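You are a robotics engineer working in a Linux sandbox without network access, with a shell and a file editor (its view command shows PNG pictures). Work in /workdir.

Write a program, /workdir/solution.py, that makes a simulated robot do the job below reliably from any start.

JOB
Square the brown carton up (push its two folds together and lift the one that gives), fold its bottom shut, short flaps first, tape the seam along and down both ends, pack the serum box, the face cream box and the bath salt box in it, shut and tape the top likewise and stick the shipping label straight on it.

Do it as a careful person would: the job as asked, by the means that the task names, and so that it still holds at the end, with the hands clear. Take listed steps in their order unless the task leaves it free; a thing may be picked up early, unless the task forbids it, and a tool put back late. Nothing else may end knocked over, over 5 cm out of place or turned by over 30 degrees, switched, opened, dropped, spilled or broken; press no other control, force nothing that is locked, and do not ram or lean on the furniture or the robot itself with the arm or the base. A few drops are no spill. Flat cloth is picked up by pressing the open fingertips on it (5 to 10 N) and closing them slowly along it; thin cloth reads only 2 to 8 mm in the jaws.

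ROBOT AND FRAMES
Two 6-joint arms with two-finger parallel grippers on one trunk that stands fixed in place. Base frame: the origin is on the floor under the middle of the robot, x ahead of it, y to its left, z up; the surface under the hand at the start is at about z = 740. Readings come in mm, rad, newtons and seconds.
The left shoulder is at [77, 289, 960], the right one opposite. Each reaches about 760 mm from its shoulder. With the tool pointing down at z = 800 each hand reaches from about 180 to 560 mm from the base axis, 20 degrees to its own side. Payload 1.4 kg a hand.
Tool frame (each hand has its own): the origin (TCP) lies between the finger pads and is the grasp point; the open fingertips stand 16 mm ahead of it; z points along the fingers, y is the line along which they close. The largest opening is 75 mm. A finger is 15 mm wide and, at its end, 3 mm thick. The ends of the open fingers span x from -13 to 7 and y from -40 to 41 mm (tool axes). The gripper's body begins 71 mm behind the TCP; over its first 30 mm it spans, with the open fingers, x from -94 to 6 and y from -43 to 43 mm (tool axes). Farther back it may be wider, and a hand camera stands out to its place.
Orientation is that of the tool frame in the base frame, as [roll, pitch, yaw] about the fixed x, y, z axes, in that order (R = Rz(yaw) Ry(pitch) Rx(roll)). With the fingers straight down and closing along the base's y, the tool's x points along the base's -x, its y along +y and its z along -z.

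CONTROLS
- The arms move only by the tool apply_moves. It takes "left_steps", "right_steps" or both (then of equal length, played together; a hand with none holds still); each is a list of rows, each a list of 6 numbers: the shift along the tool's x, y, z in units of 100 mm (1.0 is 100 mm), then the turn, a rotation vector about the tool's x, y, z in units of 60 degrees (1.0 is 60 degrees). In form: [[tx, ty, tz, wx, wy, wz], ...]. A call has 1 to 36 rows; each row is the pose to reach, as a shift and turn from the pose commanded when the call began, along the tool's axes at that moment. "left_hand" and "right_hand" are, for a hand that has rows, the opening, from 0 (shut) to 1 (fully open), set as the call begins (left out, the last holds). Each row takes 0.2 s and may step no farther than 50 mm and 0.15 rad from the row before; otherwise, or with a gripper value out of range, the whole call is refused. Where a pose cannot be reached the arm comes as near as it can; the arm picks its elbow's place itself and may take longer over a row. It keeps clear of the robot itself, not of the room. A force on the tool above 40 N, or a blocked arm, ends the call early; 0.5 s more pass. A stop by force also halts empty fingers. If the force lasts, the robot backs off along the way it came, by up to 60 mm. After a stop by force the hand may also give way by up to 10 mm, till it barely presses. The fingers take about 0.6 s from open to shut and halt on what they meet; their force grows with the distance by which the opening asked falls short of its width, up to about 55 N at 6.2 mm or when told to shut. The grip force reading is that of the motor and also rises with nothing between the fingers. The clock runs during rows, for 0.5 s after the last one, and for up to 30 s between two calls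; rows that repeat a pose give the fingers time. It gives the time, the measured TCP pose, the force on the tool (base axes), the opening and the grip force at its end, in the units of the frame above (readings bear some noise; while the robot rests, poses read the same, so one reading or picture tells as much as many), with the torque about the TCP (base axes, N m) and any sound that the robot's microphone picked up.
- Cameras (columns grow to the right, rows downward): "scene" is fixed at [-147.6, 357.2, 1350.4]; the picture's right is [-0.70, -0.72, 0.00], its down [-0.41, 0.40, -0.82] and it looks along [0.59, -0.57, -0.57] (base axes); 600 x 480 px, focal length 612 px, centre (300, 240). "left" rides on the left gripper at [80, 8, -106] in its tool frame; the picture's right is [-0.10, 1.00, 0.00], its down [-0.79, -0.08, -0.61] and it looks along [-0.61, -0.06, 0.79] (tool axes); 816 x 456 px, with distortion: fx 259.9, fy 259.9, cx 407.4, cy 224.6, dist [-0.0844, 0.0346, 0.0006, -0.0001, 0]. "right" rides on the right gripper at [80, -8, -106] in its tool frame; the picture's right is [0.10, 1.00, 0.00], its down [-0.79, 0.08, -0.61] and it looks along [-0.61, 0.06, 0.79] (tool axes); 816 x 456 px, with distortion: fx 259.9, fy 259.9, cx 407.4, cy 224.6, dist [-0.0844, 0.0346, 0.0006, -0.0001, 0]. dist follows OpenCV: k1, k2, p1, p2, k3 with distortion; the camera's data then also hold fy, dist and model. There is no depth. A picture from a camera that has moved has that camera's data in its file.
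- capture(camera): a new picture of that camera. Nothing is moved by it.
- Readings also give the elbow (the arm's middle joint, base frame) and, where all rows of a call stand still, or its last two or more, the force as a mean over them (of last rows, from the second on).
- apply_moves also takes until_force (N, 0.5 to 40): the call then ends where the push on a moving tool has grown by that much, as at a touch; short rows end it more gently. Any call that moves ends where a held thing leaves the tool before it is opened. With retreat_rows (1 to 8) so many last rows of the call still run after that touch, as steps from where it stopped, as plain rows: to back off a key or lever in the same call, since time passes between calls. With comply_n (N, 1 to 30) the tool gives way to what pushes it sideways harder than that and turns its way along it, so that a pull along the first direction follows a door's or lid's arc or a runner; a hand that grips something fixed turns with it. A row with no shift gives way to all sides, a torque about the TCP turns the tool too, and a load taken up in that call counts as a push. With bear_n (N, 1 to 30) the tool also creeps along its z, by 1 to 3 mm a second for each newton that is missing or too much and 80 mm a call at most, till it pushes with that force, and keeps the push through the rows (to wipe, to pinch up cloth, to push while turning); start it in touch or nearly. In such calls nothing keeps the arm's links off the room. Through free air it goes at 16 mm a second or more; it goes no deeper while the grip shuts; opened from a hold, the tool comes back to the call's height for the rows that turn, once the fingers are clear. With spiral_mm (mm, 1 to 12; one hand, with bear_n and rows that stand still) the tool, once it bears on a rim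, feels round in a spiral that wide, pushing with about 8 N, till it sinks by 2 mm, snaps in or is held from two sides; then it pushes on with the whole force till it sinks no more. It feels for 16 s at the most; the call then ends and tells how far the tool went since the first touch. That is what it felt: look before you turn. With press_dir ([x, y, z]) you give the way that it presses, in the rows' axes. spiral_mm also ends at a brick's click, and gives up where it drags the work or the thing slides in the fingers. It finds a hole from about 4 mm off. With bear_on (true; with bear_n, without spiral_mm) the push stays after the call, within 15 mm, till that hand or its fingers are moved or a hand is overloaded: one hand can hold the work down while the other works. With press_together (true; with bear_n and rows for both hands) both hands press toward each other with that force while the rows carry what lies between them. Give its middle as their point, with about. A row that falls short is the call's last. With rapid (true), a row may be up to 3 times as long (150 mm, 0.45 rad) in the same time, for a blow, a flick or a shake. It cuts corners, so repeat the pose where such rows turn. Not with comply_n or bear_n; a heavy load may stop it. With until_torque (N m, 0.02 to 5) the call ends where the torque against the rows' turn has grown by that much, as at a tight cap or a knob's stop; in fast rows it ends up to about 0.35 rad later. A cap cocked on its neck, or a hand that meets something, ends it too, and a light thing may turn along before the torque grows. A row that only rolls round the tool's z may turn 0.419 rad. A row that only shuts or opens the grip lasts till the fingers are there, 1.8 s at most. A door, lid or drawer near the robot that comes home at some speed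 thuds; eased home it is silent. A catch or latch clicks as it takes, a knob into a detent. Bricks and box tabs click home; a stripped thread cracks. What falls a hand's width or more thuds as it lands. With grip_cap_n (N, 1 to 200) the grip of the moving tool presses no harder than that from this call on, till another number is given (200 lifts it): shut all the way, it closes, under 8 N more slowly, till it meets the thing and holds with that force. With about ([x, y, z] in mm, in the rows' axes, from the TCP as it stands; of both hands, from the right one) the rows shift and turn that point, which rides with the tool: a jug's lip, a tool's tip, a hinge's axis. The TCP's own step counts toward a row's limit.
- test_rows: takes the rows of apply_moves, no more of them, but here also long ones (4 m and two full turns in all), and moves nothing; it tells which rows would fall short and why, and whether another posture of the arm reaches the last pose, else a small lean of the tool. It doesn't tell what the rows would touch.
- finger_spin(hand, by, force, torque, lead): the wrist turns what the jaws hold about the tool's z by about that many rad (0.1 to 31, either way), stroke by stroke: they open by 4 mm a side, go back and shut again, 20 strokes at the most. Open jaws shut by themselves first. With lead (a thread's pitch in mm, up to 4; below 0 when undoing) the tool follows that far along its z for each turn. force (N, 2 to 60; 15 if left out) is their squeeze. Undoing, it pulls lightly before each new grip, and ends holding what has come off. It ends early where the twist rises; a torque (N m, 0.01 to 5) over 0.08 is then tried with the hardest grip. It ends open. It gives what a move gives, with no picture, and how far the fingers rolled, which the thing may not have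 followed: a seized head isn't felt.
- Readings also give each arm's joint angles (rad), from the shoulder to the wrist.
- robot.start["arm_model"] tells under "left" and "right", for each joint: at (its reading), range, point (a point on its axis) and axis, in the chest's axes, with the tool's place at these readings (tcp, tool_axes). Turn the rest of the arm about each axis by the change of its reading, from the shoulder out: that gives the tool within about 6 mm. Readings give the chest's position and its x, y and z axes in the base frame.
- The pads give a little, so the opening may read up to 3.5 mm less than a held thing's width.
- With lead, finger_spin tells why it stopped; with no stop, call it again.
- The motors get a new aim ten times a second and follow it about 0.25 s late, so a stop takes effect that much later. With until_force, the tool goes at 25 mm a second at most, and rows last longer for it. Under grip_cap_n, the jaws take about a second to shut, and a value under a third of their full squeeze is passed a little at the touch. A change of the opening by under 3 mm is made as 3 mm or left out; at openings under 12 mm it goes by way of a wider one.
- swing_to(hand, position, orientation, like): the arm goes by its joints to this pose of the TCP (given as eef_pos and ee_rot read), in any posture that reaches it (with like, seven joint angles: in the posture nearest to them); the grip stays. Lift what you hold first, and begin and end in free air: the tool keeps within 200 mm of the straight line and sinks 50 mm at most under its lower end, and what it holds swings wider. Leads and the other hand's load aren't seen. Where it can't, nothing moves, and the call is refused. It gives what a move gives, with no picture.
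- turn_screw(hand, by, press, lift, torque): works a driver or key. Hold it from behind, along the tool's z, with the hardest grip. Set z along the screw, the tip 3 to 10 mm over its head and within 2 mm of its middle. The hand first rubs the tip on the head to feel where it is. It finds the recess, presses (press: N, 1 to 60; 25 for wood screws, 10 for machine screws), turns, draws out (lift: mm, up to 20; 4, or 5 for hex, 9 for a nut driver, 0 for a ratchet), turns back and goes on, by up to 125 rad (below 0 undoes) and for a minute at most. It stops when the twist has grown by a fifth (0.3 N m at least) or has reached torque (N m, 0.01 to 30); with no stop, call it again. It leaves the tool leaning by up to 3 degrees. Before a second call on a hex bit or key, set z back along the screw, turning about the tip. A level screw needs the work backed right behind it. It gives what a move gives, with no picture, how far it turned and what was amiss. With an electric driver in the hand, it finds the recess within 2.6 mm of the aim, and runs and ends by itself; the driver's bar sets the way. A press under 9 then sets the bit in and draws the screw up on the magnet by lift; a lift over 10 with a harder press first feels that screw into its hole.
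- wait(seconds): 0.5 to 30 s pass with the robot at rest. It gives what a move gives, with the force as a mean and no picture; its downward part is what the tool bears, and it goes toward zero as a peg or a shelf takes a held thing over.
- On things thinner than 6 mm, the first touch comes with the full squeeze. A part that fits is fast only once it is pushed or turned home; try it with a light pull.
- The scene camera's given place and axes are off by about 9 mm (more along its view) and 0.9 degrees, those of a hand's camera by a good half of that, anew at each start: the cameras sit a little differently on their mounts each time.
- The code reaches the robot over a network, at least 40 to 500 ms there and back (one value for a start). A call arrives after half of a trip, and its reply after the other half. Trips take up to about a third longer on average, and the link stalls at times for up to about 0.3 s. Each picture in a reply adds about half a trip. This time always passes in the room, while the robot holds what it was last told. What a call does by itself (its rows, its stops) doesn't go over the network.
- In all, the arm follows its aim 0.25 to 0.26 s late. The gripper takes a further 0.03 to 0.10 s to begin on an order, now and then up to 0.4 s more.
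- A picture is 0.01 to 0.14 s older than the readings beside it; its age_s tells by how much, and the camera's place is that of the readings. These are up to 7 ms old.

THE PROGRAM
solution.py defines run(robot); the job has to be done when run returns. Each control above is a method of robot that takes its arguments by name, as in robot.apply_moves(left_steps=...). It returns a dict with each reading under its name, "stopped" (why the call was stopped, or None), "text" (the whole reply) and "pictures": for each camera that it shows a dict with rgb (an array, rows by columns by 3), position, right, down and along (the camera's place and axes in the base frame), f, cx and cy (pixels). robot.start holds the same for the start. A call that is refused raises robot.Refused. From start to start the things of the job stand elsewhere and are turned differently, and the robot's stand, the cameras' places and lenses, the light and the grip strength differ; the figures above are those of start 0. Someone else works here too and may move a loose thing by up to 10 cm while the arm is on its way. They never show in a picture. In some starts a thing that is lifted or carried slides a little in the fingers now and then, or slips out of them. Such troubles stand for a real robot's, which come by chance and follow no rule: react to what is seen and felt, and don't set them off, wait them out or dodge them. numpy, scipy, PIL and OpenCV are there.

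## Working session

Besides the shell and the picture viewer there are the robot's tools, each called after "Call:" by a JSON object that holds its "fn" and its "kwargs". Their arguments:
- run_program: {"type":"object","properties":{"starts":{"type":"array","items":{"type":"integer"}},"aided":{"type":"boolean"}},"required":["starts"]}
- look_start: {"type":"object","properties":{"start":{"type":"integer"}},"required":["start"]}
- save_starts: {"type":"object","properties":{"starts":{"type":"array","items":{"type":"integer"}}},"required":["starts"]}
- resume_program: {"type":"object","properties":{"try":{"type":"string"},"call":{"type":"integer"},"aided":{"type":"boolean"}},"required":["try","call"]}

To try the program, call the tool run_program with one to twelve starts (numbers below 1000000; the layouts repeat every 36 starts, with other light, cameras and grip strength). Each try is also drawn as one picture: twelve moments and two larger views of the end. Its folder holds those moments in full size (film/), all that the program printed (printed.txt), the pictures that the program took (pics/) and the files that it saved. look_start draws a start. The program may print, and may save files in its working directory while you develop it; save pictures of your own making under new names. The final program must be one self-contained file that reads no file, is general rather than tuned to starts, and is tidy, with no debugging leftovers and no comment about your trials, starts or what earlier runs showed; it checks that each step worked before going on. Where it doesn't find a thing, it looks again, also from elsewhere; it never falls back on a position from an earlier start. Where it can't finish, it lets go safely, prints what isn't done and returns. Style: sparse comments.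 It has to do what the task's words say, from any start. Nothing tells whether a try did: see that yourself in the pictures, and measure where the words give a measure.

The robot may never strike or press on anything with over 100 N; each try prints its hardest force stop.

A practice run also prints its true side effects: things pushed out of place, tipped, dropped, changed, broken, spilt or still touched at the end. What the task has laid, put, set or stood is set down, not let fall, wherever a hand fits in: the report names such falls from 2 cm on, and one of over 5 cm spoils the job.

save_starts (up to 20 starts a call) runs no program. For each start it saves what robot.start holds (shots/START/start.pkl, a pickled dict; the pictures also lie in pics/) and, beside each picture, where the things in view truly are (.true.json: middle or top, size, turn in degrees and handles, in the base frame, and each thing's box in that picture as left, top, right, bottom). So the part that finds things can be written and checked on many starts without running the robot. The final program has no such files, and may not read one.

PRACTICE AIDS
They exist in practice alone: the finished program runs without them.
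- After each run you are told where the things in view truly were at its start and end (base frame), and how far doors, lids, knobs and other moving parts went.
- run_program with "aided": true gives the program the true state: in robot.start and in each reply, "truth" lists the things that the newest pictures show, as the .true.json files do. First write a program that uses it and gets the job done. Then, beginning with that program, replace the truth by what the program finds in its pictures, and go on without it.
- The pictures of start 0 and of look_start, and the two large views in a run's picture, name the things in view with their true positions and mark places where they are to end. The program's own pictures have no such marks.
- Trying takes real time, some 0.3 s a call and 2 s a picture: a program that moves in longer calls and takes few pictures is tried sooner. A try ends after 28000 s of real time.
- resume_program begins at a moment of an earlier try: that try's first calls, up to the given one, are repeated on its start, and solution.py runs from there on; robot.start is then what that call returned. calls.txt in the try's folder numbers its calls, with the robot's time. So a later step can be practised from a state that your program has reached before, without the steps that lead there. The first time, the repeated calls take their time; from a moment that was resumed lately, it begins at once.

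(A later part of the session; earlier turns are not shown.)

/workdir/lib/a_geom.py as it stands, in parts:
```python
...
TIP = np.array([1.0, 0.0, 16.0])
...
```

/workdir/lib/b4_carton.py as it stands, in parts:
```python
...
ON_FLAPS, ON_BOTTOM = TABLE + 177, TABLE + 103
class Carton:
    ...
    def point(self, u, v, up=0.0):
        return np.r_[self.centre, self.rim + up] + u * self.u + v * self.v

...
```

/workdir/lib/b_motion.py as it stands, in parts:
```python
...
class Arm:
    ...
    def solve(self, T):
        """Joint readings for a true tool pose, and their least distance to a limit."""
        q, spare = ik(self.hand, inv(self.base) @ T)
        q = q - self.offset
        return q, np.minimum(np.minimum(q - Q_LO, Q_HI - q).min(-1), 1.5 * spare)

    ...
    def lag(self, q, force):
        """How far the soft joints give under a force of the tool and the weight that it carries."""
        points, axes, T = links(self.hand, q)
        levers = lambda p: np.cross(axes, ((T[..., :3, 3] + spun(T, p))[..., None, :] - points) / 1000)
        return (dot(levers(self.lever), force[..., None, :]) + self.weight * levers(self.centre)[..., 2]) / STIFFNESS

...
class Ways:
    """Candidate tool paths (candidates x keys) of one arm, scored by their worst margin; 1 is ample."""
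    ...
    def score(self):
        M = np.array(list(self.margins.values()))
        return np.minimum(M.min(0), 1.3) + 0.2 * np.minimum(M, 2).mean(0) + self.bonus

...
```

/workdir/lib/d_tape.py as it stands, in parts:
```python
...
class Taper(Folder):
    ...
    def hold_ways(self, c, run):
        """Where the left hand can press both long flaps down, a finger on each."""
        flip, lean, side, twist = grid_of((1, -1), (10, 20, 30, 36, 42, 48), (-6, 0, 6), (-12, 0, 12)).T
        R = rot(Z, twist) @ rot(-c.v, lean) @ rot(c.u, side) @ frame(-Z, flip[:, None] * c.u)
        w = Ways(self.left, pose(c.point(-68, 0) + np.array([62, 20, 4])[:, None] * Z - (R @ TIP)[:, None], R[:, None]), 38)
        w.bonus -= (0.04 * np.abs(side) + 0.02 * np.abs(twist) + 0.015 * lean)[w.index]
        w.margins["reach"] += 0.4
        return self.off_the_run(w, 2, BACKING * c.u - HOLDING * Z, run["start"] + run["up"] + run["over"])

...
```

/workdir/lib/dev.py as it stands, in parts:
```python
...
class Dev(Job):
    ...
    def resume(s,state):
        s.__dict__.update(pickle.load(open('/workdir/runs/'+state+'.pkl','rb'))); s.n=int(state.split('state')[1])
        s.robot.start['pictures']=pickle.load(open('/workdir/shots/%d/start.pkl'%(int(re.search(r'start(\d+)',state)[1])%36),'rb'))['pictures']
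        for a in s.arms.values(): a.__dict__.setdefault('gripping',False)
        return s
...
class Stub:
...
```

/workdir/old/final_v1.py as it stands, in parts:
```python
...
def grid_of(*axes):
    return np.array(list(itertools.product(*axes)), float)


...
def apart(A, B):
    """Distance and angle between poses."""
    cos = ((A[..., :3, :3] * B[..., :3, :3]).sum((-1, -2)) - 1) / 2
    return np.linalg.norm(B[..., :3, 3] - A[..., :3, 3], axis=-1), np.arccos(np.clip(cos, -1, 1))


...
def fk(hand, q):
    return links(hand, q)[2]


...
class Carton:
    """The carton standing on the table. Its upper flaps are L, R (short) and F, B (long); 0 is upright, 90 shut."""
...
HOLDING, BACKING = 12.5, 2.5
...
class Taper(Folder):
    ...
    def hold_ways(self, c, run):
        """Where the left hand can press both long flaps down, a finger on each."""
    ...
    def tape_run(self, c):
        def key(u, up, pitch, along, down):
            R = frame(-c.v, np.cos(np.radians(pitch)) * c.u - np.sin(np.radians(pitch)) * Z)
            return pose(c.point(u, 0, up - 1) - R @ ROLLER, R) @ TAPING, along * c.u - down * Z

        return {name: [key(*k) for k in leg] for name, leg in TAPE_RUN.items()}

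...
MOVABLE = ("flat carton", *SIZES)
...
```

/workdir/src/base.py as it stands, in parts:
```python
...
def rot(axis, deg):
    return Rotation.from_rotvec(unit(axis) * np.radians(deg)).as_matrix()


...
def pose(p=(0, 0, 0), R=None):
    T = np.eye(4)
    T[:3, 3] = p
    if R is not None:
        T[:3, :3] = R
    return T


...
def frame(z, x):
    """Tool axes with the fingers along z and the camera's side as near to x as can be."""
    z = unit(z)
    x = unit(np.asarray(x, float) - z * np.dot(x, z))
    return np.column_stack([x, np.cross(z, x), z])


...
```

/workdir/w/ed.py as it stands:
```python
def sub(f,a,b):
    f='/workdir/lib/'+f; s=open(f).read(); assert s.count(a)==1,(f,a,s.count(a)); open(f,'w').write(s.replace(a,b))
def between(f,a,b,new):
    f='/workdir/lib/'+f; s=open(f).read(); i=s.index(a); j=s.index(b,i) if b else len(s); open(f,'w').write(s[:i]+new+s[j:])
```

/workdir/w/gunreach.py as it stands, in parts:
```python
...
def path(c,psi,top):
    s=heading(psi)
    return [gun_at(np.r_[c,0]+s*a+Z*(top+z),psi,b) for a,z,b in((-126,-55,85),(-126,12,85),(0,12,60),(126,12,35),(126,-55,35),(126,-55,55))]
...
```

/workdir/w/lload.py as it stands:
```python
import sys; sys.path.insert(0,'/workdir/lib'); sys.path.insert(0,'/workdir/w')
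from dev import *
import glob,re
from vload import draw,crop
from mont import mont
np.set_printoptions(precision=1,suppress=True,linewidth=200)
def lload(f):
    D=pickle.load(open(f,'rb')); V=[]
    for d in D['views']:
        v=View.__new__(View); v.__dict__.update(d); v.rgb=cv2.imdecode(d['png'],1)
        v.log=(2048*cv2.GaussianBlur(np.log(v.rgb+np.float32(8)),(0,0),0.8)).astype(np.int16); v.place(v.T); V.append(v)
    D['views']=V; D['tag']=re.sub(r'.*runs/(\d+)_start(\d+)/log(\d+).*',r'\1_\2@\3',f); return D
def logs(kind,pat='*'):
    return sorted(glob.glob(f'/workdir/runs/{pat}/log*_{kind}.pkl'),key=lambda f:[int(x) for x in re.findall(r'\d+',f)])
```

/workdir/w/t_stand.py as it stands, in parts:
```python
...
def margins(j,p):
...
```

```bash
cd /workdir
cat > w/t_hold.py <<'E'
import sys; sys.path.insert(0,'/workdir/lib')
from dev import *
import b_motion
j=Dev(Stub()).resume(sys.argv[1])
j.places={n:p for n,p in j.places.items() if n not in MOVABLE}
G=grid_of((1, -1), (10, 20, 30, 36, 42, 48), (-6, 0, 6), (-12, 0, 12))
for rim,p in [(843,(471,-270,-50)),(843,(452,-276,-52)),(917,(452,-254,-45)),(917,(452,-232,-48)),(917,(452,-210,-48)),(843,(490,-220,-45)),(843,(476,-250,-45))]:
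    c=Carton(np.array(p,float),rim,F=45,B=45); run=j.tape_run(c); w=j.hold_ways(c,run)
    print(rim,p)
    seen=set()
    for i in range(len(w.T)):
        g=G[w.index[i]]
        if (g[0],g[1]) in seen: continue
        seen.add((g[0],g[1]))
        T=w.T[i,2]; F=BACKING*c.u-HOLDING*Z; q=j.left.solve(T)[0]
        turn=apart(fk('left',q),fk('left',q+j.left.lag(q,F)))
        print('   ',g,'score %.2f'%w.score()[i],{k:round(float(m[i]),1) for k,m in w.margins.items()},'lag %.0f mm %.2f rad'%turn,np.round(j.left.lag(q,F),2).tolist())
        if len(seen)>3: break
E
ls runs/099_start76/*.pkl | tr '\n' ' ' | cut -c1-900; python w/t_hold.py 099_start76/state151; sed -n 60,125p lib/h_square.py
```

```text
runs/099_start76/log103_track.pkl runs/099_start76/log107_confirm.pkl runs/099_start76/log116_track.pkl runs/099_start76/log119_confirm.pkl runs/099_start76/log127_track.pkl runs/099_start76/log129_confirm.pkl runs/099_start76/log139_track.pkl runs/099_start76/log141_confirm.pkl runs/099_start76/log151_track.pkl runs/099_start76/log153_spot.pkl runs/099_start76/log168_tape.pkl runs/099_start76/log168_track.pkl runs/099_start76/log170_spot.pkl runs/099_start76/log185_tape.pkl runs/099_start76/log185_track.pkl runs/099_start76/log187_spot.pkl runs/099_start76/log202_tape.pkl runs/099_start76/log202_track.pkl runs/099_start76/log204_spot.pkl runs/099_start76/log219_tape.pkl runs/099_start76/log219_track.pkl runs/099_start76/log224_spot.pkl runs/099_start76/log233_spot.pkl runs/099_start76/log28_survey.pkl runs/099_start76/log30_spot.pkl runs/099_start76/log39_spot.pkl runs/099_start76/log41
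843 (471, -270, -50)
    [-1. 48.  0.  0.] score 0.67 {'reach': 2.3, 'trunk': 11.7, 'arm': 5.1, 'gun': 3.7, 'room': 3.0} lag 106 mm 0.28 rad [-0.0, 0.09, 0.05, 0.14, -0.0, -0.0]
    [-1. 42. -6.  0.] score 0.11 {'reach': 0.8, 'trunk': 13.2, 'arm': 4.0, 'gun': 3.7, 'room': 3.0} lag 97 mm 0.25 rad [-0.0, 0.09, 0.05, 0.11, 0.02, -0.01]
843 (452, -276, -52)
    [-1. 48.  0.  0.] score 0.68 {'reach': 2.6, 'trunk': 10.5, 'arm': 5.2, 'gun': 3.7, 'room': 3.3} lag 105 mm 0.28 rad [-0.0, 0.09, 0.05, 0.14, -0.0, -0.0]
    [-1. 42.  0.  0.] score 0.63 {'reach': 1.1, 'trunk': 11.1, 'arm': 3.9, 'gun': 3.7, 'room': 3.5} lag 96 mm 0.25 rad [-0.0, 0.09, 0.05, 0.11, 0.0, -0.0]
917 (452, -254, -45)
    [-1. 48.  0.  0.] score 0.65 {'reach': 1.7, 'trunk': 9.5, 'arm': 4.8, 'gun': 3.7, 'room': 5.0} lag 100 mm 0.28 rad [-0.0, 0.09, 0.06, 0.14, -0.01, -0.0]
    [-1. 42. -6.  0.] score -0.31 {'reach': 0.4, 'trunk': 11.7, 'arm': 3.7, 'gun': 3.7, 'room': 5.0} lag 92 mm 0.26 rad [-0.0, 0.09, 0.05, 0.11, 0.01, -0.01]
917 (452, -232, -48)
    [-1. 42.  0.  0.] score 0.79 {'reach': 1.2, 'trunk': 11.4, 'arm': 3.5, 'gun': 3.7, 'room': 4.5} lag 88 mm 0.25 rad [-0.0, 0.09, 0.05, 0.11, -0.0, -0.0]
    [-1. 48.  0.  0.] score 0.70 {'reach': 2.8, 'trunk': 10.1, 'arm': 4.8, 'gun': 3.7, 'room': 4.5} lag 98 mm 0.28 rad [-0.0, 0.09, 0.05, 0.14, -0.0, -0.0]
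917 (452, -210, -48)
    [-1. 42.  0.  0.] score 0.91 {'reach': 2.2, 'trunk': 11.3, 'arm': 3.5, 'gun': 3.7, 'room': 4.3} lag 86 mm 0.25 rad [-0.0, 0.08, 0.05, 0.11, -0.0, -0.0]
    [-1. 48.  0.  0.] score 0.74 {'reach': 3.8, 'trunk': 10.0, 'arm': 4.8, 'gun': 3.7, 'room': 4.3} lag 95 mm 0.28 rad [-0.0, 0.08, 0.05, 0.14, -0.0, -0.0]
843 (490, -220, -45)
    [-1. 42.  0.  0.] score 0.89 {'reach': 2.3, 'trunk': 12.6, 'arm': 3.7, 'gun': 3.7, 'room': 1.6} lag 92 mm 0.25 rad [-0.0, 0.09, 0.05, 0.11, -0.0, -0.0]
    [-1. 48.  0.  0.] score 0.72 {'reach': 3.8, 'trunk': 11.8, 'arm': 5.0, 'gun': 3.7, 'room': 1.6} lag 101 mm 0.28 rad [-0.0, 0.09, 0.05, 0.14, -0.0, -0.0]
    [-1. 36. -6.  0.] score 0.18 {'reach': 0.8, 'trunk': 14.0, 'arm': 2.6, 'gun': 3.5, 'room': 1.6} lag 84 mm 0.22 rad [-0.0, 0.09, 0.05, 0.08, 0.02, -0.01]
843 (476, -250, -45)
    [-1. 42.  0.  0.] score 0.87 {'reach': 1.4, 'trunk': 11.5, 'arm': 3.8, 'gun': 3.7, 'room': 2.7} lag 95 mm 0.25 rad [-0.0, 0.09, 0.05, 0.11, -0.0, -0.0]
    [-1. 48.  0.  0.] score 0.70 {'reach': 2.9, 'trunk': 10.8, 'arm': 5.0, 'gun': 3.7, 'room': 2.6} lag 104 mm 0.28 rad [-0.0, 0.09, 0.05, 0.14, -0.01, -0.0]
        room = clearance(moved_balls(placed(P), ground_balls(-175, 100, -126, 126, 55)), self.things("flat carton", *but))
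        return np.min([w.by_group(len(P), w.size) for w in self.square_ways(P, *but)] + [1 + (support - self.edge) / 30, room / 15], 0)

    def tip_margin(self, p, *but):
        return self.tip_ways(p, ON_FLAPS, "flat carton", *but).margin() + 0.2

    def flat_place(self):
        """The best place for squaring the carton up and tipping it, and its margin."""
        now, best = self.places["flat carton"], np.array([480.0, -240, -82])
        for steps in (grid_of(range(-50, 51, 25), range(-125, 151, 25), range(-16, 17, 8)), grid_of(*[range(-16, 17, 8)] * 2, range(-6, 7, 3))):
            P = np.r_[[now], best + steps]
            path = moved_balls(placed(between(now, P, 5)), FLAT_BALLS)
            gaps = clearance(path, self.things(*MOVABLE))
            margin = np.minimum(self.flat_margins(P, *SIZES), 1 + np.min(gaps - np.minimum(gaps[:, :1], 20), 1) / 18)
            in_the_way = sum(clearance(path, [outline(name, self.places[name])]).min(1) < 10 for name in SIZES)
            in_the_way += sum(np.linalg.norm(P[:, :2] - 170 * heading(P[:, 2])[:, :2] - self.places[name][:2], axis=1) < 105 for name in SIZES)
            cost = 0.03 * in_the_way + np.linalg.norm((P - now) * [1, 1, 2], axis=1) / 2000 + np.abs(P[:, 2] + 75) / 400
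            cost[0] -= 0.15
            short = np.argsort(cost - np.minimum(margin, 1.05))[:40]
            margin[short] = np.minimum(margin[short], [self.tip_margin(p, *SIZES) for p in P[short]])
            i = short[np.argmin((cost - np.minimum(margin, 1.05))[short])]
            best = P[i]
        trace('flat', now, best, margin[i])  #D
        return best, margin[i]

    def drag_ways(self, hand, path, spots):
        points = [(placed(path) @ np.r_[u, v, 11, 1])[:, :3] for u, v in spots]
        return touch_ways(self.arms[hand], points, [outline("flat carton", p) for p in path], self.things("flat carton"))

    def drag(self, goal):
        """Slides the flat carton under the fingertips: with both hands, which turns it too, or else with the right."""
        now = self.places["flat carton"]
        path = between(now, goal, 4)
        ways = [self.drag_ways("left", path, [(-75, -25), (-75, 25), (-30, 0)]), self.drag_ways("right", path, [(225, 0), (170, 0)])]
        if min(w.margin() for w in ways) > 0.35:
            paths = dict(zip(HANDS, best_pair(*ways, (0, -1))))
        else:
            path = between(now, path[-1] + 75 * (heading(goal[2]) - heading(now[2])) + (now - goal) * Z, 4)
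            paths = dict(right=self.drag_ways("right", path, [(75, 0)]).best())
        above = {"left": resting_pose("left"), **{h: shifted(T[0], 45 * Z) for h, T in paths.items()}}
        self.approach("flat carton", lambda: self.travel(self.around(), dict.fromkeys(paths, 0), **above), list(paths), 25)
        self.go(mm=12, rows=3, **{h: [T[0], (T[0], -6 * Z)] for h, T in paths.items()})
        pull = {h: 3 * unit(T[-1][:3, 3] - T[0][:3, 3] + 1e-3) for h, T in paths.items()}
        self.go(mm=14, hold=2, **{h: [(K, pull[h] - 6 * Z) for K in T[1:-1]] + [(T[-1], -6 * Z)] for h, T in paths.items()})
        self.show('dragged')  #D
        for _ in range(3):
            behind = {h: (put(T[-1], TIP) - put(self.arms[h].at, TIP)) * [1, 1, 0] for h, T in paths.items()}
            if max(map(np.linalg.norm, behind.values())) < 7:
                break
            self.go(rows=3, hold=1, **{h: (shifted(self.arms[h].goal, 0.8 * d), -6 * Z) for h, d in behind.items()})
            self.show('further')  #D
        self.places["flat carton"] = path[-1]
        self.go(rows=2, **{h: [self.arms[h].at, shifted(T[-1], 45 * Z)] for h, T in paths.items()})

    def arrange(self):
        """Takes the gun and the boxes out of the way. Gives a place for the flat carton where both hands reach its folds, and its margin."""
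        self.leftmost = max(self.places[name][1] for name in SIZES)
        self.gun_home = self.places["gun"]
        self.move_gun(self.parking())
        self.stands = {rim: self.best_stand(rim) for rim in (ON_FLAPS, ON_BOTTOM)}
        (goal, margin), now = self.flat_place(), self.places["flat carton"]
        zone = lambda p, middle, half: (placed(p) @ pose([*middle, 0]), np.array([*half, 60.0]))
        zones = [zone(goal, (-160, 0), (88, 95)), zone(goal, (50, 0), (225, 140)), zone(self.lying_place(*MOVABLE), (0, -32), (150, 130))]
        zones += [zone(p, (0, 0), (150, 115)) for p in self.stands.values()]
        self.clear_away(zones + [zone(p, (75, 0), (193, 134)) for p in between(now, goal, 5)[1:]])
        return goal, margin
```

```bash
cd /workdir; sed -n '/taping its bottom/,$p' runs/099_start76/log.txt | grep -v "^    way" | cut -c1-170 | head -40; grep -h "TAPE" runs/09[3459]_*/log.txt | awk '{$1="";print}' | sort | uniq -c | sort -k1,1nr | head -50
```

```text
[151] t=326.9 real=1330 cpu=63    ===== taping its bottom
[153] spot gun 50 [323, -723, 11] err [3, -3, 1] [0.67, 32.0, 0.46]
[155] t=342.1 gun gripped | l p=[299,379,978] e=[-1,-1,-2]/1 W=[0,0,1] o=0.0 | r p=[272,-750,763] e=[0,-1,1]/1 W=[0,1,0] o=21.8
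    RETRY the hand cannot get there
[168] t=363.1 track Carton [458, -259, -45, 5, 91, 92, 45, 46] err [4, -2, 0, 2, 2, 3, -1, -1] 0.5 153 1
[168] TAPE [0.05, 0.0, 0.0]
[170] spot gun 50 [322, -723, 11] err [3, -3, 1] [0.69, 32.0, 0.45]
[172] t=376.0 gun gripped | l p=[297,379,979] e=[-3,-1,-1]/0 W=[0,0,1] o=0.0 | r p=[272,-751,763] e=[1,-1,1]/0 W=[0,0,0] o=21.8
    RETRY the hand cannot get there
[185] t=396.9 track Carton [459, -260, -45, 2, 92, 90, 47, 46] err [6, -3, 0, 0, 3, 2, 2, -1] 0.5 159 1
[185] TAPE [0.05, 0.0, 0.0]
[187] spot gun 50 [320, -721, 12] err [3, -2, 0] [0.68, 32.0, 0.44]
[189] t=409.4 gun gripped | l p=[300,381,981] e=[0,1,1]/0 W=[0,0,-1] o=0.0 | r p=[269,-751,762] e=[-1,-1,0]/1 W=[0,1,0] o=21.8
    RETRY the hand cannot get there
[202] t=430.0 track Carton [459, -260, -45, 2, 93, 91, 46, 49] err [6, -3, 0, 0, 4, 2, 1, 2] 0.51 165 2
[202] TAPE [0.02, 0.0, 0.0]
[204] spot gun 50 [323, -720, 15] err [2, -2, 1] [0.68, 33.0, 0.46]
[206] t=442.9 gun gripped | l p=[298,381,981] e=[-2,1,1]/0 W=[0,0,0] o=0.0 | r p=[272,-753,761] e=[-2,-2,-1]/1 W=[0,1,0] o=21.8
    RETRY the hand cannot get there
[219] t=463.7 track Carton [460, -260, -45, 2, 94, 92, 45, 46] err [6, -3, 1, 0, 5, 3, -1, -1] 0.48 160 1
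[219] TAPE [0.02, 0.0, 0.0]
taping its bottom failed: it did not work in several tries
[219] t=463.7 real=1829 cpu=72    ===== letting go
[222] t=469.4 real=1842 cpu=72    ===== setting the box down
[222] t=469.4 real=1842 cpu=72    ===== laying the tape gun down
[222] t=469.4 real=1842 cpu=72    ===== putting the tape gun back
[224] spot gun 50 [325, -723, 15] err [1, -4, 1] [0.65, 32.0, 0.71]
[226] t=477.4 gun gripped | l p=[297,381,978] e=[-3,1,-2]/0 W=[0,0,1] o=14.0 | r p=[277,-752,761] e=[1,1,-1]/0 W=[0,0,0] o=21.8
[233] spot gun 50 [362, -644, -26] err [6, -4, 0] [0.63, 36.0, 0.67]
[233] t=486.0 real=1902 cpu=73    ===== clearing the hands
not done: taping its bottom, turning it upright, packing the boxes, folding its top shut, taping its top, sticking the label on
     30  TAPE [1.0, 1.0, 1.0]
      5  TAPE [0.9, 1.0, 1.0]
      5  TAPE [0.93, 1.0, 1.0]
      4  TAPE [0.81, 1.0, 1.0]
      4  TAPE [0.83, 1.0, 1.0]
      4  TAPE [0.86, 1.0, 1.0]
      4  TAPE [0.88, 1.0, 1.0]
      4  TAPE [1.0, 1.0, 0.5]
      3  TAPE [0.02, 0.0, 0.0]
      3  TAPE [1.0, 1.0, nan]
      2  TAPE [0.05, 0.0, 0.0]
      2  TAPE [0.05, 0.0, 1.0]
      2  TAPE [0.76, 1.0, 1.0]
      2  TAPE [0.95, 1.0, 1.0]
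      2  TAPE [0.98, 1.0, 1.0]
      1  TAPE [0.02, 0.0, 1.0]
      1  TAPE [0.05, 0.0, 0.83]
      1  TAPE [0.05, 0.17, 1.0]
      1  TAPE [0.08, nan, 1.0]
      1  TAPE [0.11, nan, 0.5]
      1  TAPE [0.69, 1.0, 1.0]
      1  TAPE [0.71, 1.0, 1.0]
      1  TAPE [0.74, 1.0, 1.0]
      1  TAPE [0.78, 1.0, 1.0]
      1  TAPE [0.86, 0.0, 1.0]
      1  TAPE [0.88, 0.0, 1.0]
      1  TAPE [1.0, 1.0, 0.67]
      1  TAPE [1.0, 1.0, 0.75]
```

```bash
cd /workdir; cat w/rolls.py; python w/rolls.py 099 | cut -c1-220; cat w/t_ends.py
```

```text
import sys,re,glob
for d in sorted(sum([glob.glob(f'/workdir/runs/{p}_start*') for p in sys.argv[1:]],[])):
    L=open(d+'/log.txt').read().split('\n')
    for i,l in enumerate(L):
        if ' held | ' in l and 'flap held' not in l:
            R=[x for x in L[i+1:i+9] if 'roller' in x][:4]
            h=re.search(r'l p=\[(.*?)\] e=(\S+) W=(\S+) o=(\S+)',l)
            hw=re.search(r'e=(\S+) W=(\S+)',L[i-1])
            f=lambda x: ' '.join(re.search(r'roller (\S+) (\S+) (\S+)',x).groups())+('s' if 'snap' in x else '')
            print(d[-11:].strip('/'),h[1].split(',')[2],hw[1],h[2],h[3],'|',' | '.join(f(x) for x in R))
99_start101 931 [0,-2,-2]/1 [2,2,-2]/1 [1,-2,-12] | 162 3 -71 | 119 2 -66 | 119 2 -21 | 40 -1 12
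99_start101 857 [-2,1,-4]/0 [-2,2,-4]/1 [1,-2,-12] | 161 4 -68 | 120 1 -72 | 120 6 -23s | 45 0 10
099_start35 932 [-1,-3,-3]/0 [-1,-1,-2]/0 [1,-1,-12] | 157 4 -72 | 117 0 -67 | 118 1 -21 | 42 -3 12
099_start35 857 [-4,-2,-2]/0 [-3,0,-3]/0 [1,-2,-12] | 164 5 -64 | 119 2 -73 | 120 6 -27s | 55 4 12
099_start40 934 [1,0,1]/1 [5,4,1]/2 [1,-3,-13] | 162 1 -69 | 122 2 -70 | 122 2 -19 | 120 -22 -12
099_start40 933 [-8,15,-15]/5 [-9,7,-3]/3 [4,-2,-14] | 161 2 -70 | 125 3 -67 | 126 5 -19 | 51 1 15
099_start40 932 [-8,13,-16]/5 [-10,5,-2]/3 [4,-3,-15] | 163 3 -68 | 126 2 -68 | 126 3 -21 | 51 0 13
099_start44 932 [-2,-1,-2]/0 [-2,-1,-1]/0 [2,-2,-12] | 154 1 -71 | 120 -1 -69 | 120 0 -25 | 60 3 16
099_start44 859 [-4,0,1]/1 [-5,1,-2]/1 [2,-2,-13] | 154 2 -71 | 121 2 -67 | 121 5 -23s | 65 6 21
099_start48 933 [0,-3,-1]/0 [0,-4,-1]/1 [1,-1,-12] | 166 4 -73 | 120 2 -64 | 120 4 -17 | 38 -4 13
099_start48 857 [-3,0,0]/0 [-4,-1,-2]/0 [2,-1,-12] | 161 0 -74 | 122 4 -59 | 122 5 -18s | 30 -8 8
099_start51 932 [1,-2,-3]/1 [0,0,-2]/0 [1,-1,-12] | 155 1 -72 | 119 0 -68 | 118 0 -20 | 47 -2 13
099_start51 857 [-3,-1,0]/1 [-3,-1,-2]/1 [2,-2,-12] | 159 2 -73 | 119 3 -64 | 119 5 -17s | 51 1 17
099_start57 934 [-1,0,0]/0 [-3,0,0]/0 [2,-2,-12] | 160 4 -72 | 118 0 -67 | 118 1 -19 | 42 -2 13
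099_start57 858 [-2,0,-2]/1 [-4,0,-2]/1 [2,-2,-12] | 163 3 -68 | 118 1 -70 | 118 4 -23s | 49 -1 10
099_start65 933 [-1,-1,0]/0 [2,3,-1]/1 [1,-3,-13] | 159 5 -69 | 118 2 -70 | 118 2 -24 | 40 -1 11
099_start65 858 [-3,-1,-3]/0 [-5,-1,-2]/1 [2,-2,-13] | 159 4 -70 | 119 0 -69 | 118 6 -23s | 117 -22 -7
099_start71 932 [0,0,-1]/1 [-1,1,-1]/0 [1,-2,-12] | 160 3 -66 | 121 0 -74 | 121 2 -27 | 52 0 11
099_start71 857 [-4,-1,-1]/0 [-4,1,-2]/1 [2,-2,-13] | 154 0 -75 | 126 2 -64 | 127 4 -18s | 48 -5 12
099_start87 932 [-1,-3,-2]/1 [0,-2,-2]/1 [1,-1,-12] | 155 3 -72 | 121 1 -66 | 122 1 -22 | 49 -2 13
099_start87 857 [-3,-1,-3]/0 [-4,0,-3]/1 [1,-2,-12] | 157 3 -71 | 121 3 -66 | 120 6 -20s | 52 1 14
from lload import *
def wall_image(v,c,s):
    vs,ds=np.arange(-80,80,.5),np.arange(-25,100,.5)
    P=c.point(0,0)+np.where(ds>0,114,114+ds)[:,None,None]*s*c.u+vs[None,:,None]*c.v-np.maximum(ds,0)[:,None,None]*Z
    im=pick_pixels(v.rgb,v.project(P))[...,::-1].copy(); im[~v.shows(P,c.model(c.state)[1])]//=4
    for d in range(0,100,10): im[int((d+25)*2),:12 if d%50 else 30]=255
    return cv2.convertScaleAbs(im,alpha=1.4)
if __name__=='__main__':
    ims=[];lab=[]
    for f in [f for p in sys.argv[1:] for f in (glob.glob('/workdir/runs/'+p) if 'pkl' in p else logs('tape',p))]:
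        D=lload(f); c=Sealed(D['p'],D['carton'].rim)
        for s in (-1,1):
            v=max(D['views'],key=lambda v:s*unit(v.eye-c.point(114*s,0,-30))@c.u); ims.append(wall_image(v,c,s)[::2,::2] if 'half' in os.environ else wall_image(v,c,s)); lab.append(D['tag'][4:]+' '+'LR'[s>0])
    mont(ims,8 if 'half' in os.environ else 4,'a.png',1.0,lab)
```

```bash
cd /workdir/w; python - <<'E'
from ed import *
sub('d_tape.py',"""        flip, lean, side, twist = grid_of((1, -1), (10, 20, 30, 36, 42, 48), (-6, 0, 6), (-12, 0, 12)).T
        R = rot(Z, twist) @ rot(-c.v, lean) @ rot(c.u, side) @ frame(-Z, flip[:, None] * c.u)
        w = Ways(self.left, pose(c.point(-68, 0) + np.array([62, 20, 4])[:, None] * Z - (R @ TIP)[:, None], R[:, None]), 38)
        w.bonus -= (0.04 * np.abs(side) + 0.02 * np.abs(twist) + 0.015 * lean)[w.index]
""","""        flip, lean, side, twist, back = grid_of((1, -1), (20, 30, 36, 42, 44), (-6, 0, 6), (-12, 0, 12), (0, 7, 14 if c.rim == ON_FLAPS else 22)).T
        R = rot(Z, twist) @ rot(-c.v, lean) @ rot(c.u, side) @ frame(-Z, flip[:, None] * c.u)
        w = Ways(self.left, pose(c.point(-68, 0) + np.array([62, 20, 4])[:, None] * Z - (R @ TIP + back[:, None] * c.u)[:, None], R[:, None]), 38)
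        w.bonus -= (0.04 * np.abs(side) + 0.02 * np.abs(twist) + 0.015 * lean + 0.1 * np.maximum(lean - 42, 0) + 0.012 * back)[w.index]
""")
E
cd /workdir; sed -i 's/^G=grid_of.*/G=grid_of((1, -1), (20, 30, 36, 42, 44), (-6, 0, 6), (-12, 0, 12),(0,7,14))/; s/if (g\[0\],g\[1\]) in seen/if (g[0],g[1],g[4]) in seen/; s/seen.add((g\[0\],g\[1\]))/seen.add((g[0],g[1],g[4]))/; s/len(seen)>3/len(seen)>2/' w/t_hold.py; python w/t_hold.py 099_start76/state151 | cut -c1-150; sed -n 1,58p lib/h_square.py | grep -n "best_stand" ; grep -n "def best_stand" -A22 lib/*.py
```

```text
843 (471, -270, -50)
    [-1. 42.  0.  0. 14.] score 0.64 {'reach': 2.0, 'trunk': 10.9, 'arm': 5.0, 'gun': 4.7, 'room': 2.8} lag 93 mm 0.25 rad [-0.0, 0.09, 0.05, 0.11, -0
    [-1. 42.  0.  0.  7.] score 0.59 {'reach': 1.1, 'trunk': 11.9, 'arm': 4.3, 'gun': 4.0, 'room': 3.0} lag 96 mm 0.25 rad [-0.0, 0.09, 0.05, 0.11, -0
    [-1. 44.  0.  0.  0.] score 0.59 {'reach': 1.2, 'trunk': 12.1, 'arm': 4.3, 'gun': 3.7, 'room': 3.1} lag 100 mm 0.26 rad [-0.0, 0.09, 0.05, 0.12, -
843 (452, -276, -52)
    [-1. 42.  0.  0.  7.] score 0.80 {'reach': 1.5, 'trunk': 10.7, 'arm': 4.3, 'gun': 4.0, 'room': 3.4} lag 95 mm 0.25 rad [-0.0, 0.09, 0.05, 0.11, 0.
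    [-1. 44.  0.  0.  0.] score 0.66 {'reach': 1.6, 'trunk': 10.9, 'arm': 4.4, 'gun': 3.7, 'room': 3.4} lag 99 mm 0.26 rad [-0.0, 0.09, 0.05, 0.12, -0
    [-1. 42.  0.  0. 14.] score 0.64 {'reach': 2.3, 'trunk': 9.7, 'arm': 5.0, 'gun': 4.7, 'room': 3.2} lag 92 mm 0.25 rad [-0.0, 0.09, 0.05, 0.11, -0.
917 (452, -254, -45)
    [-1. 44.  0.  0. 14.] score 0.47 {'reach': 1.4, 'trunk': 9.4, 'arm': 4.7, 'gun': 4.3, 'room': 4.9} lag 92 mm 0.26 rad [-0.0, 0.09, 0.05, 0.12, -0.
    [-1. 44. -6.  0.  7.] score 0.31 {'reach': 1.3, 'trunk': 10.7, 'arm': 4.5, 'gun': 4.0, 'room': 4.9} lag 94 mm 0.27 rad [-0.0, 0.09, 0.05, 0.12, 0.
    [-1. 42. -6.  0. 14.] score 0.28 {'reach': 1.1, 'trunk': 10.8, 'arm': 4.5, 'gun': 4.3, 'room': 4.9} lag 90 mm 0.25 rad [-0.0, 0.09, 0.05, 0.11, 0.
917 (452, -232, -48)
    [-1. 42.  0.  0.  7.] score 0.80 {'reach': 1.6, 'trunk': 11.0, 'arm': 3.9, 'gun': 4.0, 'room': 4.5} lag 87 mm 0.25 rad [-0.0, 0.09, 0.05, 0.11, -0
    [-1. 42.  0.  0.  0.] score 0.79 {'reach': 1.2, 'trunk': 11.4, 'arm': 3.5, 'gun': 3.7, 'room': 4.5} lag 88 mm 0.25 rad [-0.0, 0.09, 0.05, 0.11, -0
    [-1. 42.  0.  0. 14.] score 0.73 {'reach': 1.9, 'trunk': 10.6, 'arm': 4.2, 'gun': 4.3, 'room': 4.5} lag 86 mm 0.25 rad [-0.0, 0.09, 0.05, 0.11, -0
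917 (452, -210, -48)
    [-1. 42.  0.  0.  0.] score 0.91 {'reach': 2.2, 'trunk': 11.3, 'arm': 3.5, 'gun': 3.7, 'room': 4.3} lag 86 mm 0.25 rad [-0.0, 0.08, 0.05, 0.11, -0
    [-1. 42.  0.  0.  7.] score 0.82 {'reach': 2.5, 'trunk': 10.9, 'arm': 3.9, 'gun': 4.0, 'room': 4.3} lag 84 mm 0.24 rad [-0.0, 0.08, 0.05, 0.11, -0
    [-1. 36.  0.  0. 14.] score 0.75 {'reach': 1.3, 'trunk': 12.1, 'arm': 2.9, 'gun': 4.1, 'room': 4.4} lag 74 mm 0.21 rad [-0.0, 0.08, 0.05, 0.08, 0.
843 (490, -220, -45)
    [-1. 42.  0.  0.  0.] score 0.89 {'reach': 2.3, 'trunk': 12.6, 'arm': 3.7, 'gun': 3.7, 'room': 1.6} lag 92 mm 0.25 rad [-0.0, 0.09, 0.05, 0.11, -0
    [-1. 42.  0.  0.  7.] score 0.80 {'reach': 2.7, 'trunk': 12.1, 'arm': 4.1, 'gun': 4.0, 'room': 1.5} lag 91 mm 0.24 rad [-0.0, 0.09, 0.05, 0.11, -0
    [-1. 36.  0.  0. 14.] score 0.70 {'reach': 1.9, 'trunk': 11.9, 'arm': 3.6, 'gun': 4.4, 'room': 1.4} lag 79 mm 0.21 rad [-0.0, 0.08, 0.05, 0.08, 0.
843 (476, -250, -45)
    [-1. 42.  0.  0.  0.] score 0.87 {'reach': 1.4, 'trunk': 11.5, 'arm': 3.8, 'gun': 3.7, 'room': 2.7} lag 95 mm 0.25 rad [-0.0, 0.09, 0.05, 0.11, -0
    [-1. 42.  0.  0.  7.] score 0.80 {'reach': 1.7, 'trunk': 11.0, 'arm': 4.1, 'gun': 4.0, 'room': 2.5} lag 93 mm 0.25 rad [-0.0, 0.09, 0.05, 0.11, -0
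    [-1. 44.  0.  0.  0.] score 0.66 {'reach': 1.9, 'trunk': 11.2, 'arm': 4.2, 'gun': 3.7, 'room': 2.7} lag 98 mm 0.26 rad [-0.0, 0.09, 0.05, 0.12, -0
lib/f_turn.py:38:    def best_stand(self, rim):
lib/f_turn.py-39-        """The place of the standing carton at which both arms fold and tape it best."""
lib/f_turn.py-40-        def margin(p):
lib/f_turn.py-41-            c = Carton(p, rim, F=-10, B=-10)
lib/f_turn.py-42-            run = self.tape_run(c)
lib/f_turn.py-43-            return min(w.margin() for w in (*self.short_ways(c), self.long_ways(c, "B"), self.hold_ways(c, run), self.beside_ways(c, run)))
lib/f_turn.py-44-
lib/f_turn.py-45-        places, self.places = self.places, {name: p for name, p in self.places.items() if name not in MOVABLE}
lib/f_turn.py-46-        gap = clearance(moved_balls(placed(STANDS), ground_balls(-114, 114, -79, 79)), self.things()) / 45
lib/f_turn.py-47-        free = np.flatnonzero(gap > min(1, gap.max()) - 0.5)
lib/f_turn.py-48-        margins = np.minimum([margin(p) for p in STANDS[free]], gap[free])
lib/f_turn.py-49-        self.places = places
lib/f_turn.py-50-        trace('stand', rim, STANDS[free[margins.argmax()]], margins.max(), gap[free[margins.argmax()]])  #D
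lib/f_turn.py-51-        return STANDS[free[margins.argmax()]]
lib/f_turn.py-52-
lib/f_turn.py-53-    def tip_ways(self, place, rim, *but):
lib/f_turn.py-54-        """The hand's way from the upper flap of the lying carton: through the air, and then about the carton's foot."""
lib/f_turn.py-55-        first, skew, flip, aside = TIPPING.T
lib/f_turn.py-56-        foot = np.array([0, -78.5, TABLE + 50 - rim])
lib/f_turn.py-57-        start, end = (np.r_[(p[:2] + (rolled(p[2], roll) @ foot)[:2]), p[2]] for p, roll in ((place, 180), (self.stands[rim], 270)))
lib/f_turn.py-58-        keys, sag = [], 0.2 * first
lib/f_turn.py-59-        for roll, bend, share, lift in ((0, 0, 0, 0), (0, 0.7 * first, 0, 0), (first + 2 - sag / 2, sag / 2, 0.1, 22), (38, 1.25 * sag, 0.6, 32),
lib/f_turn.py-60-                                        (58 - sag, sag, 0.9, 26), (75 - sag, sag, 1, 12), (82 - sag / 2, sag / 2 - 4, 1, -1), (90, -10, 1, -1)):
```

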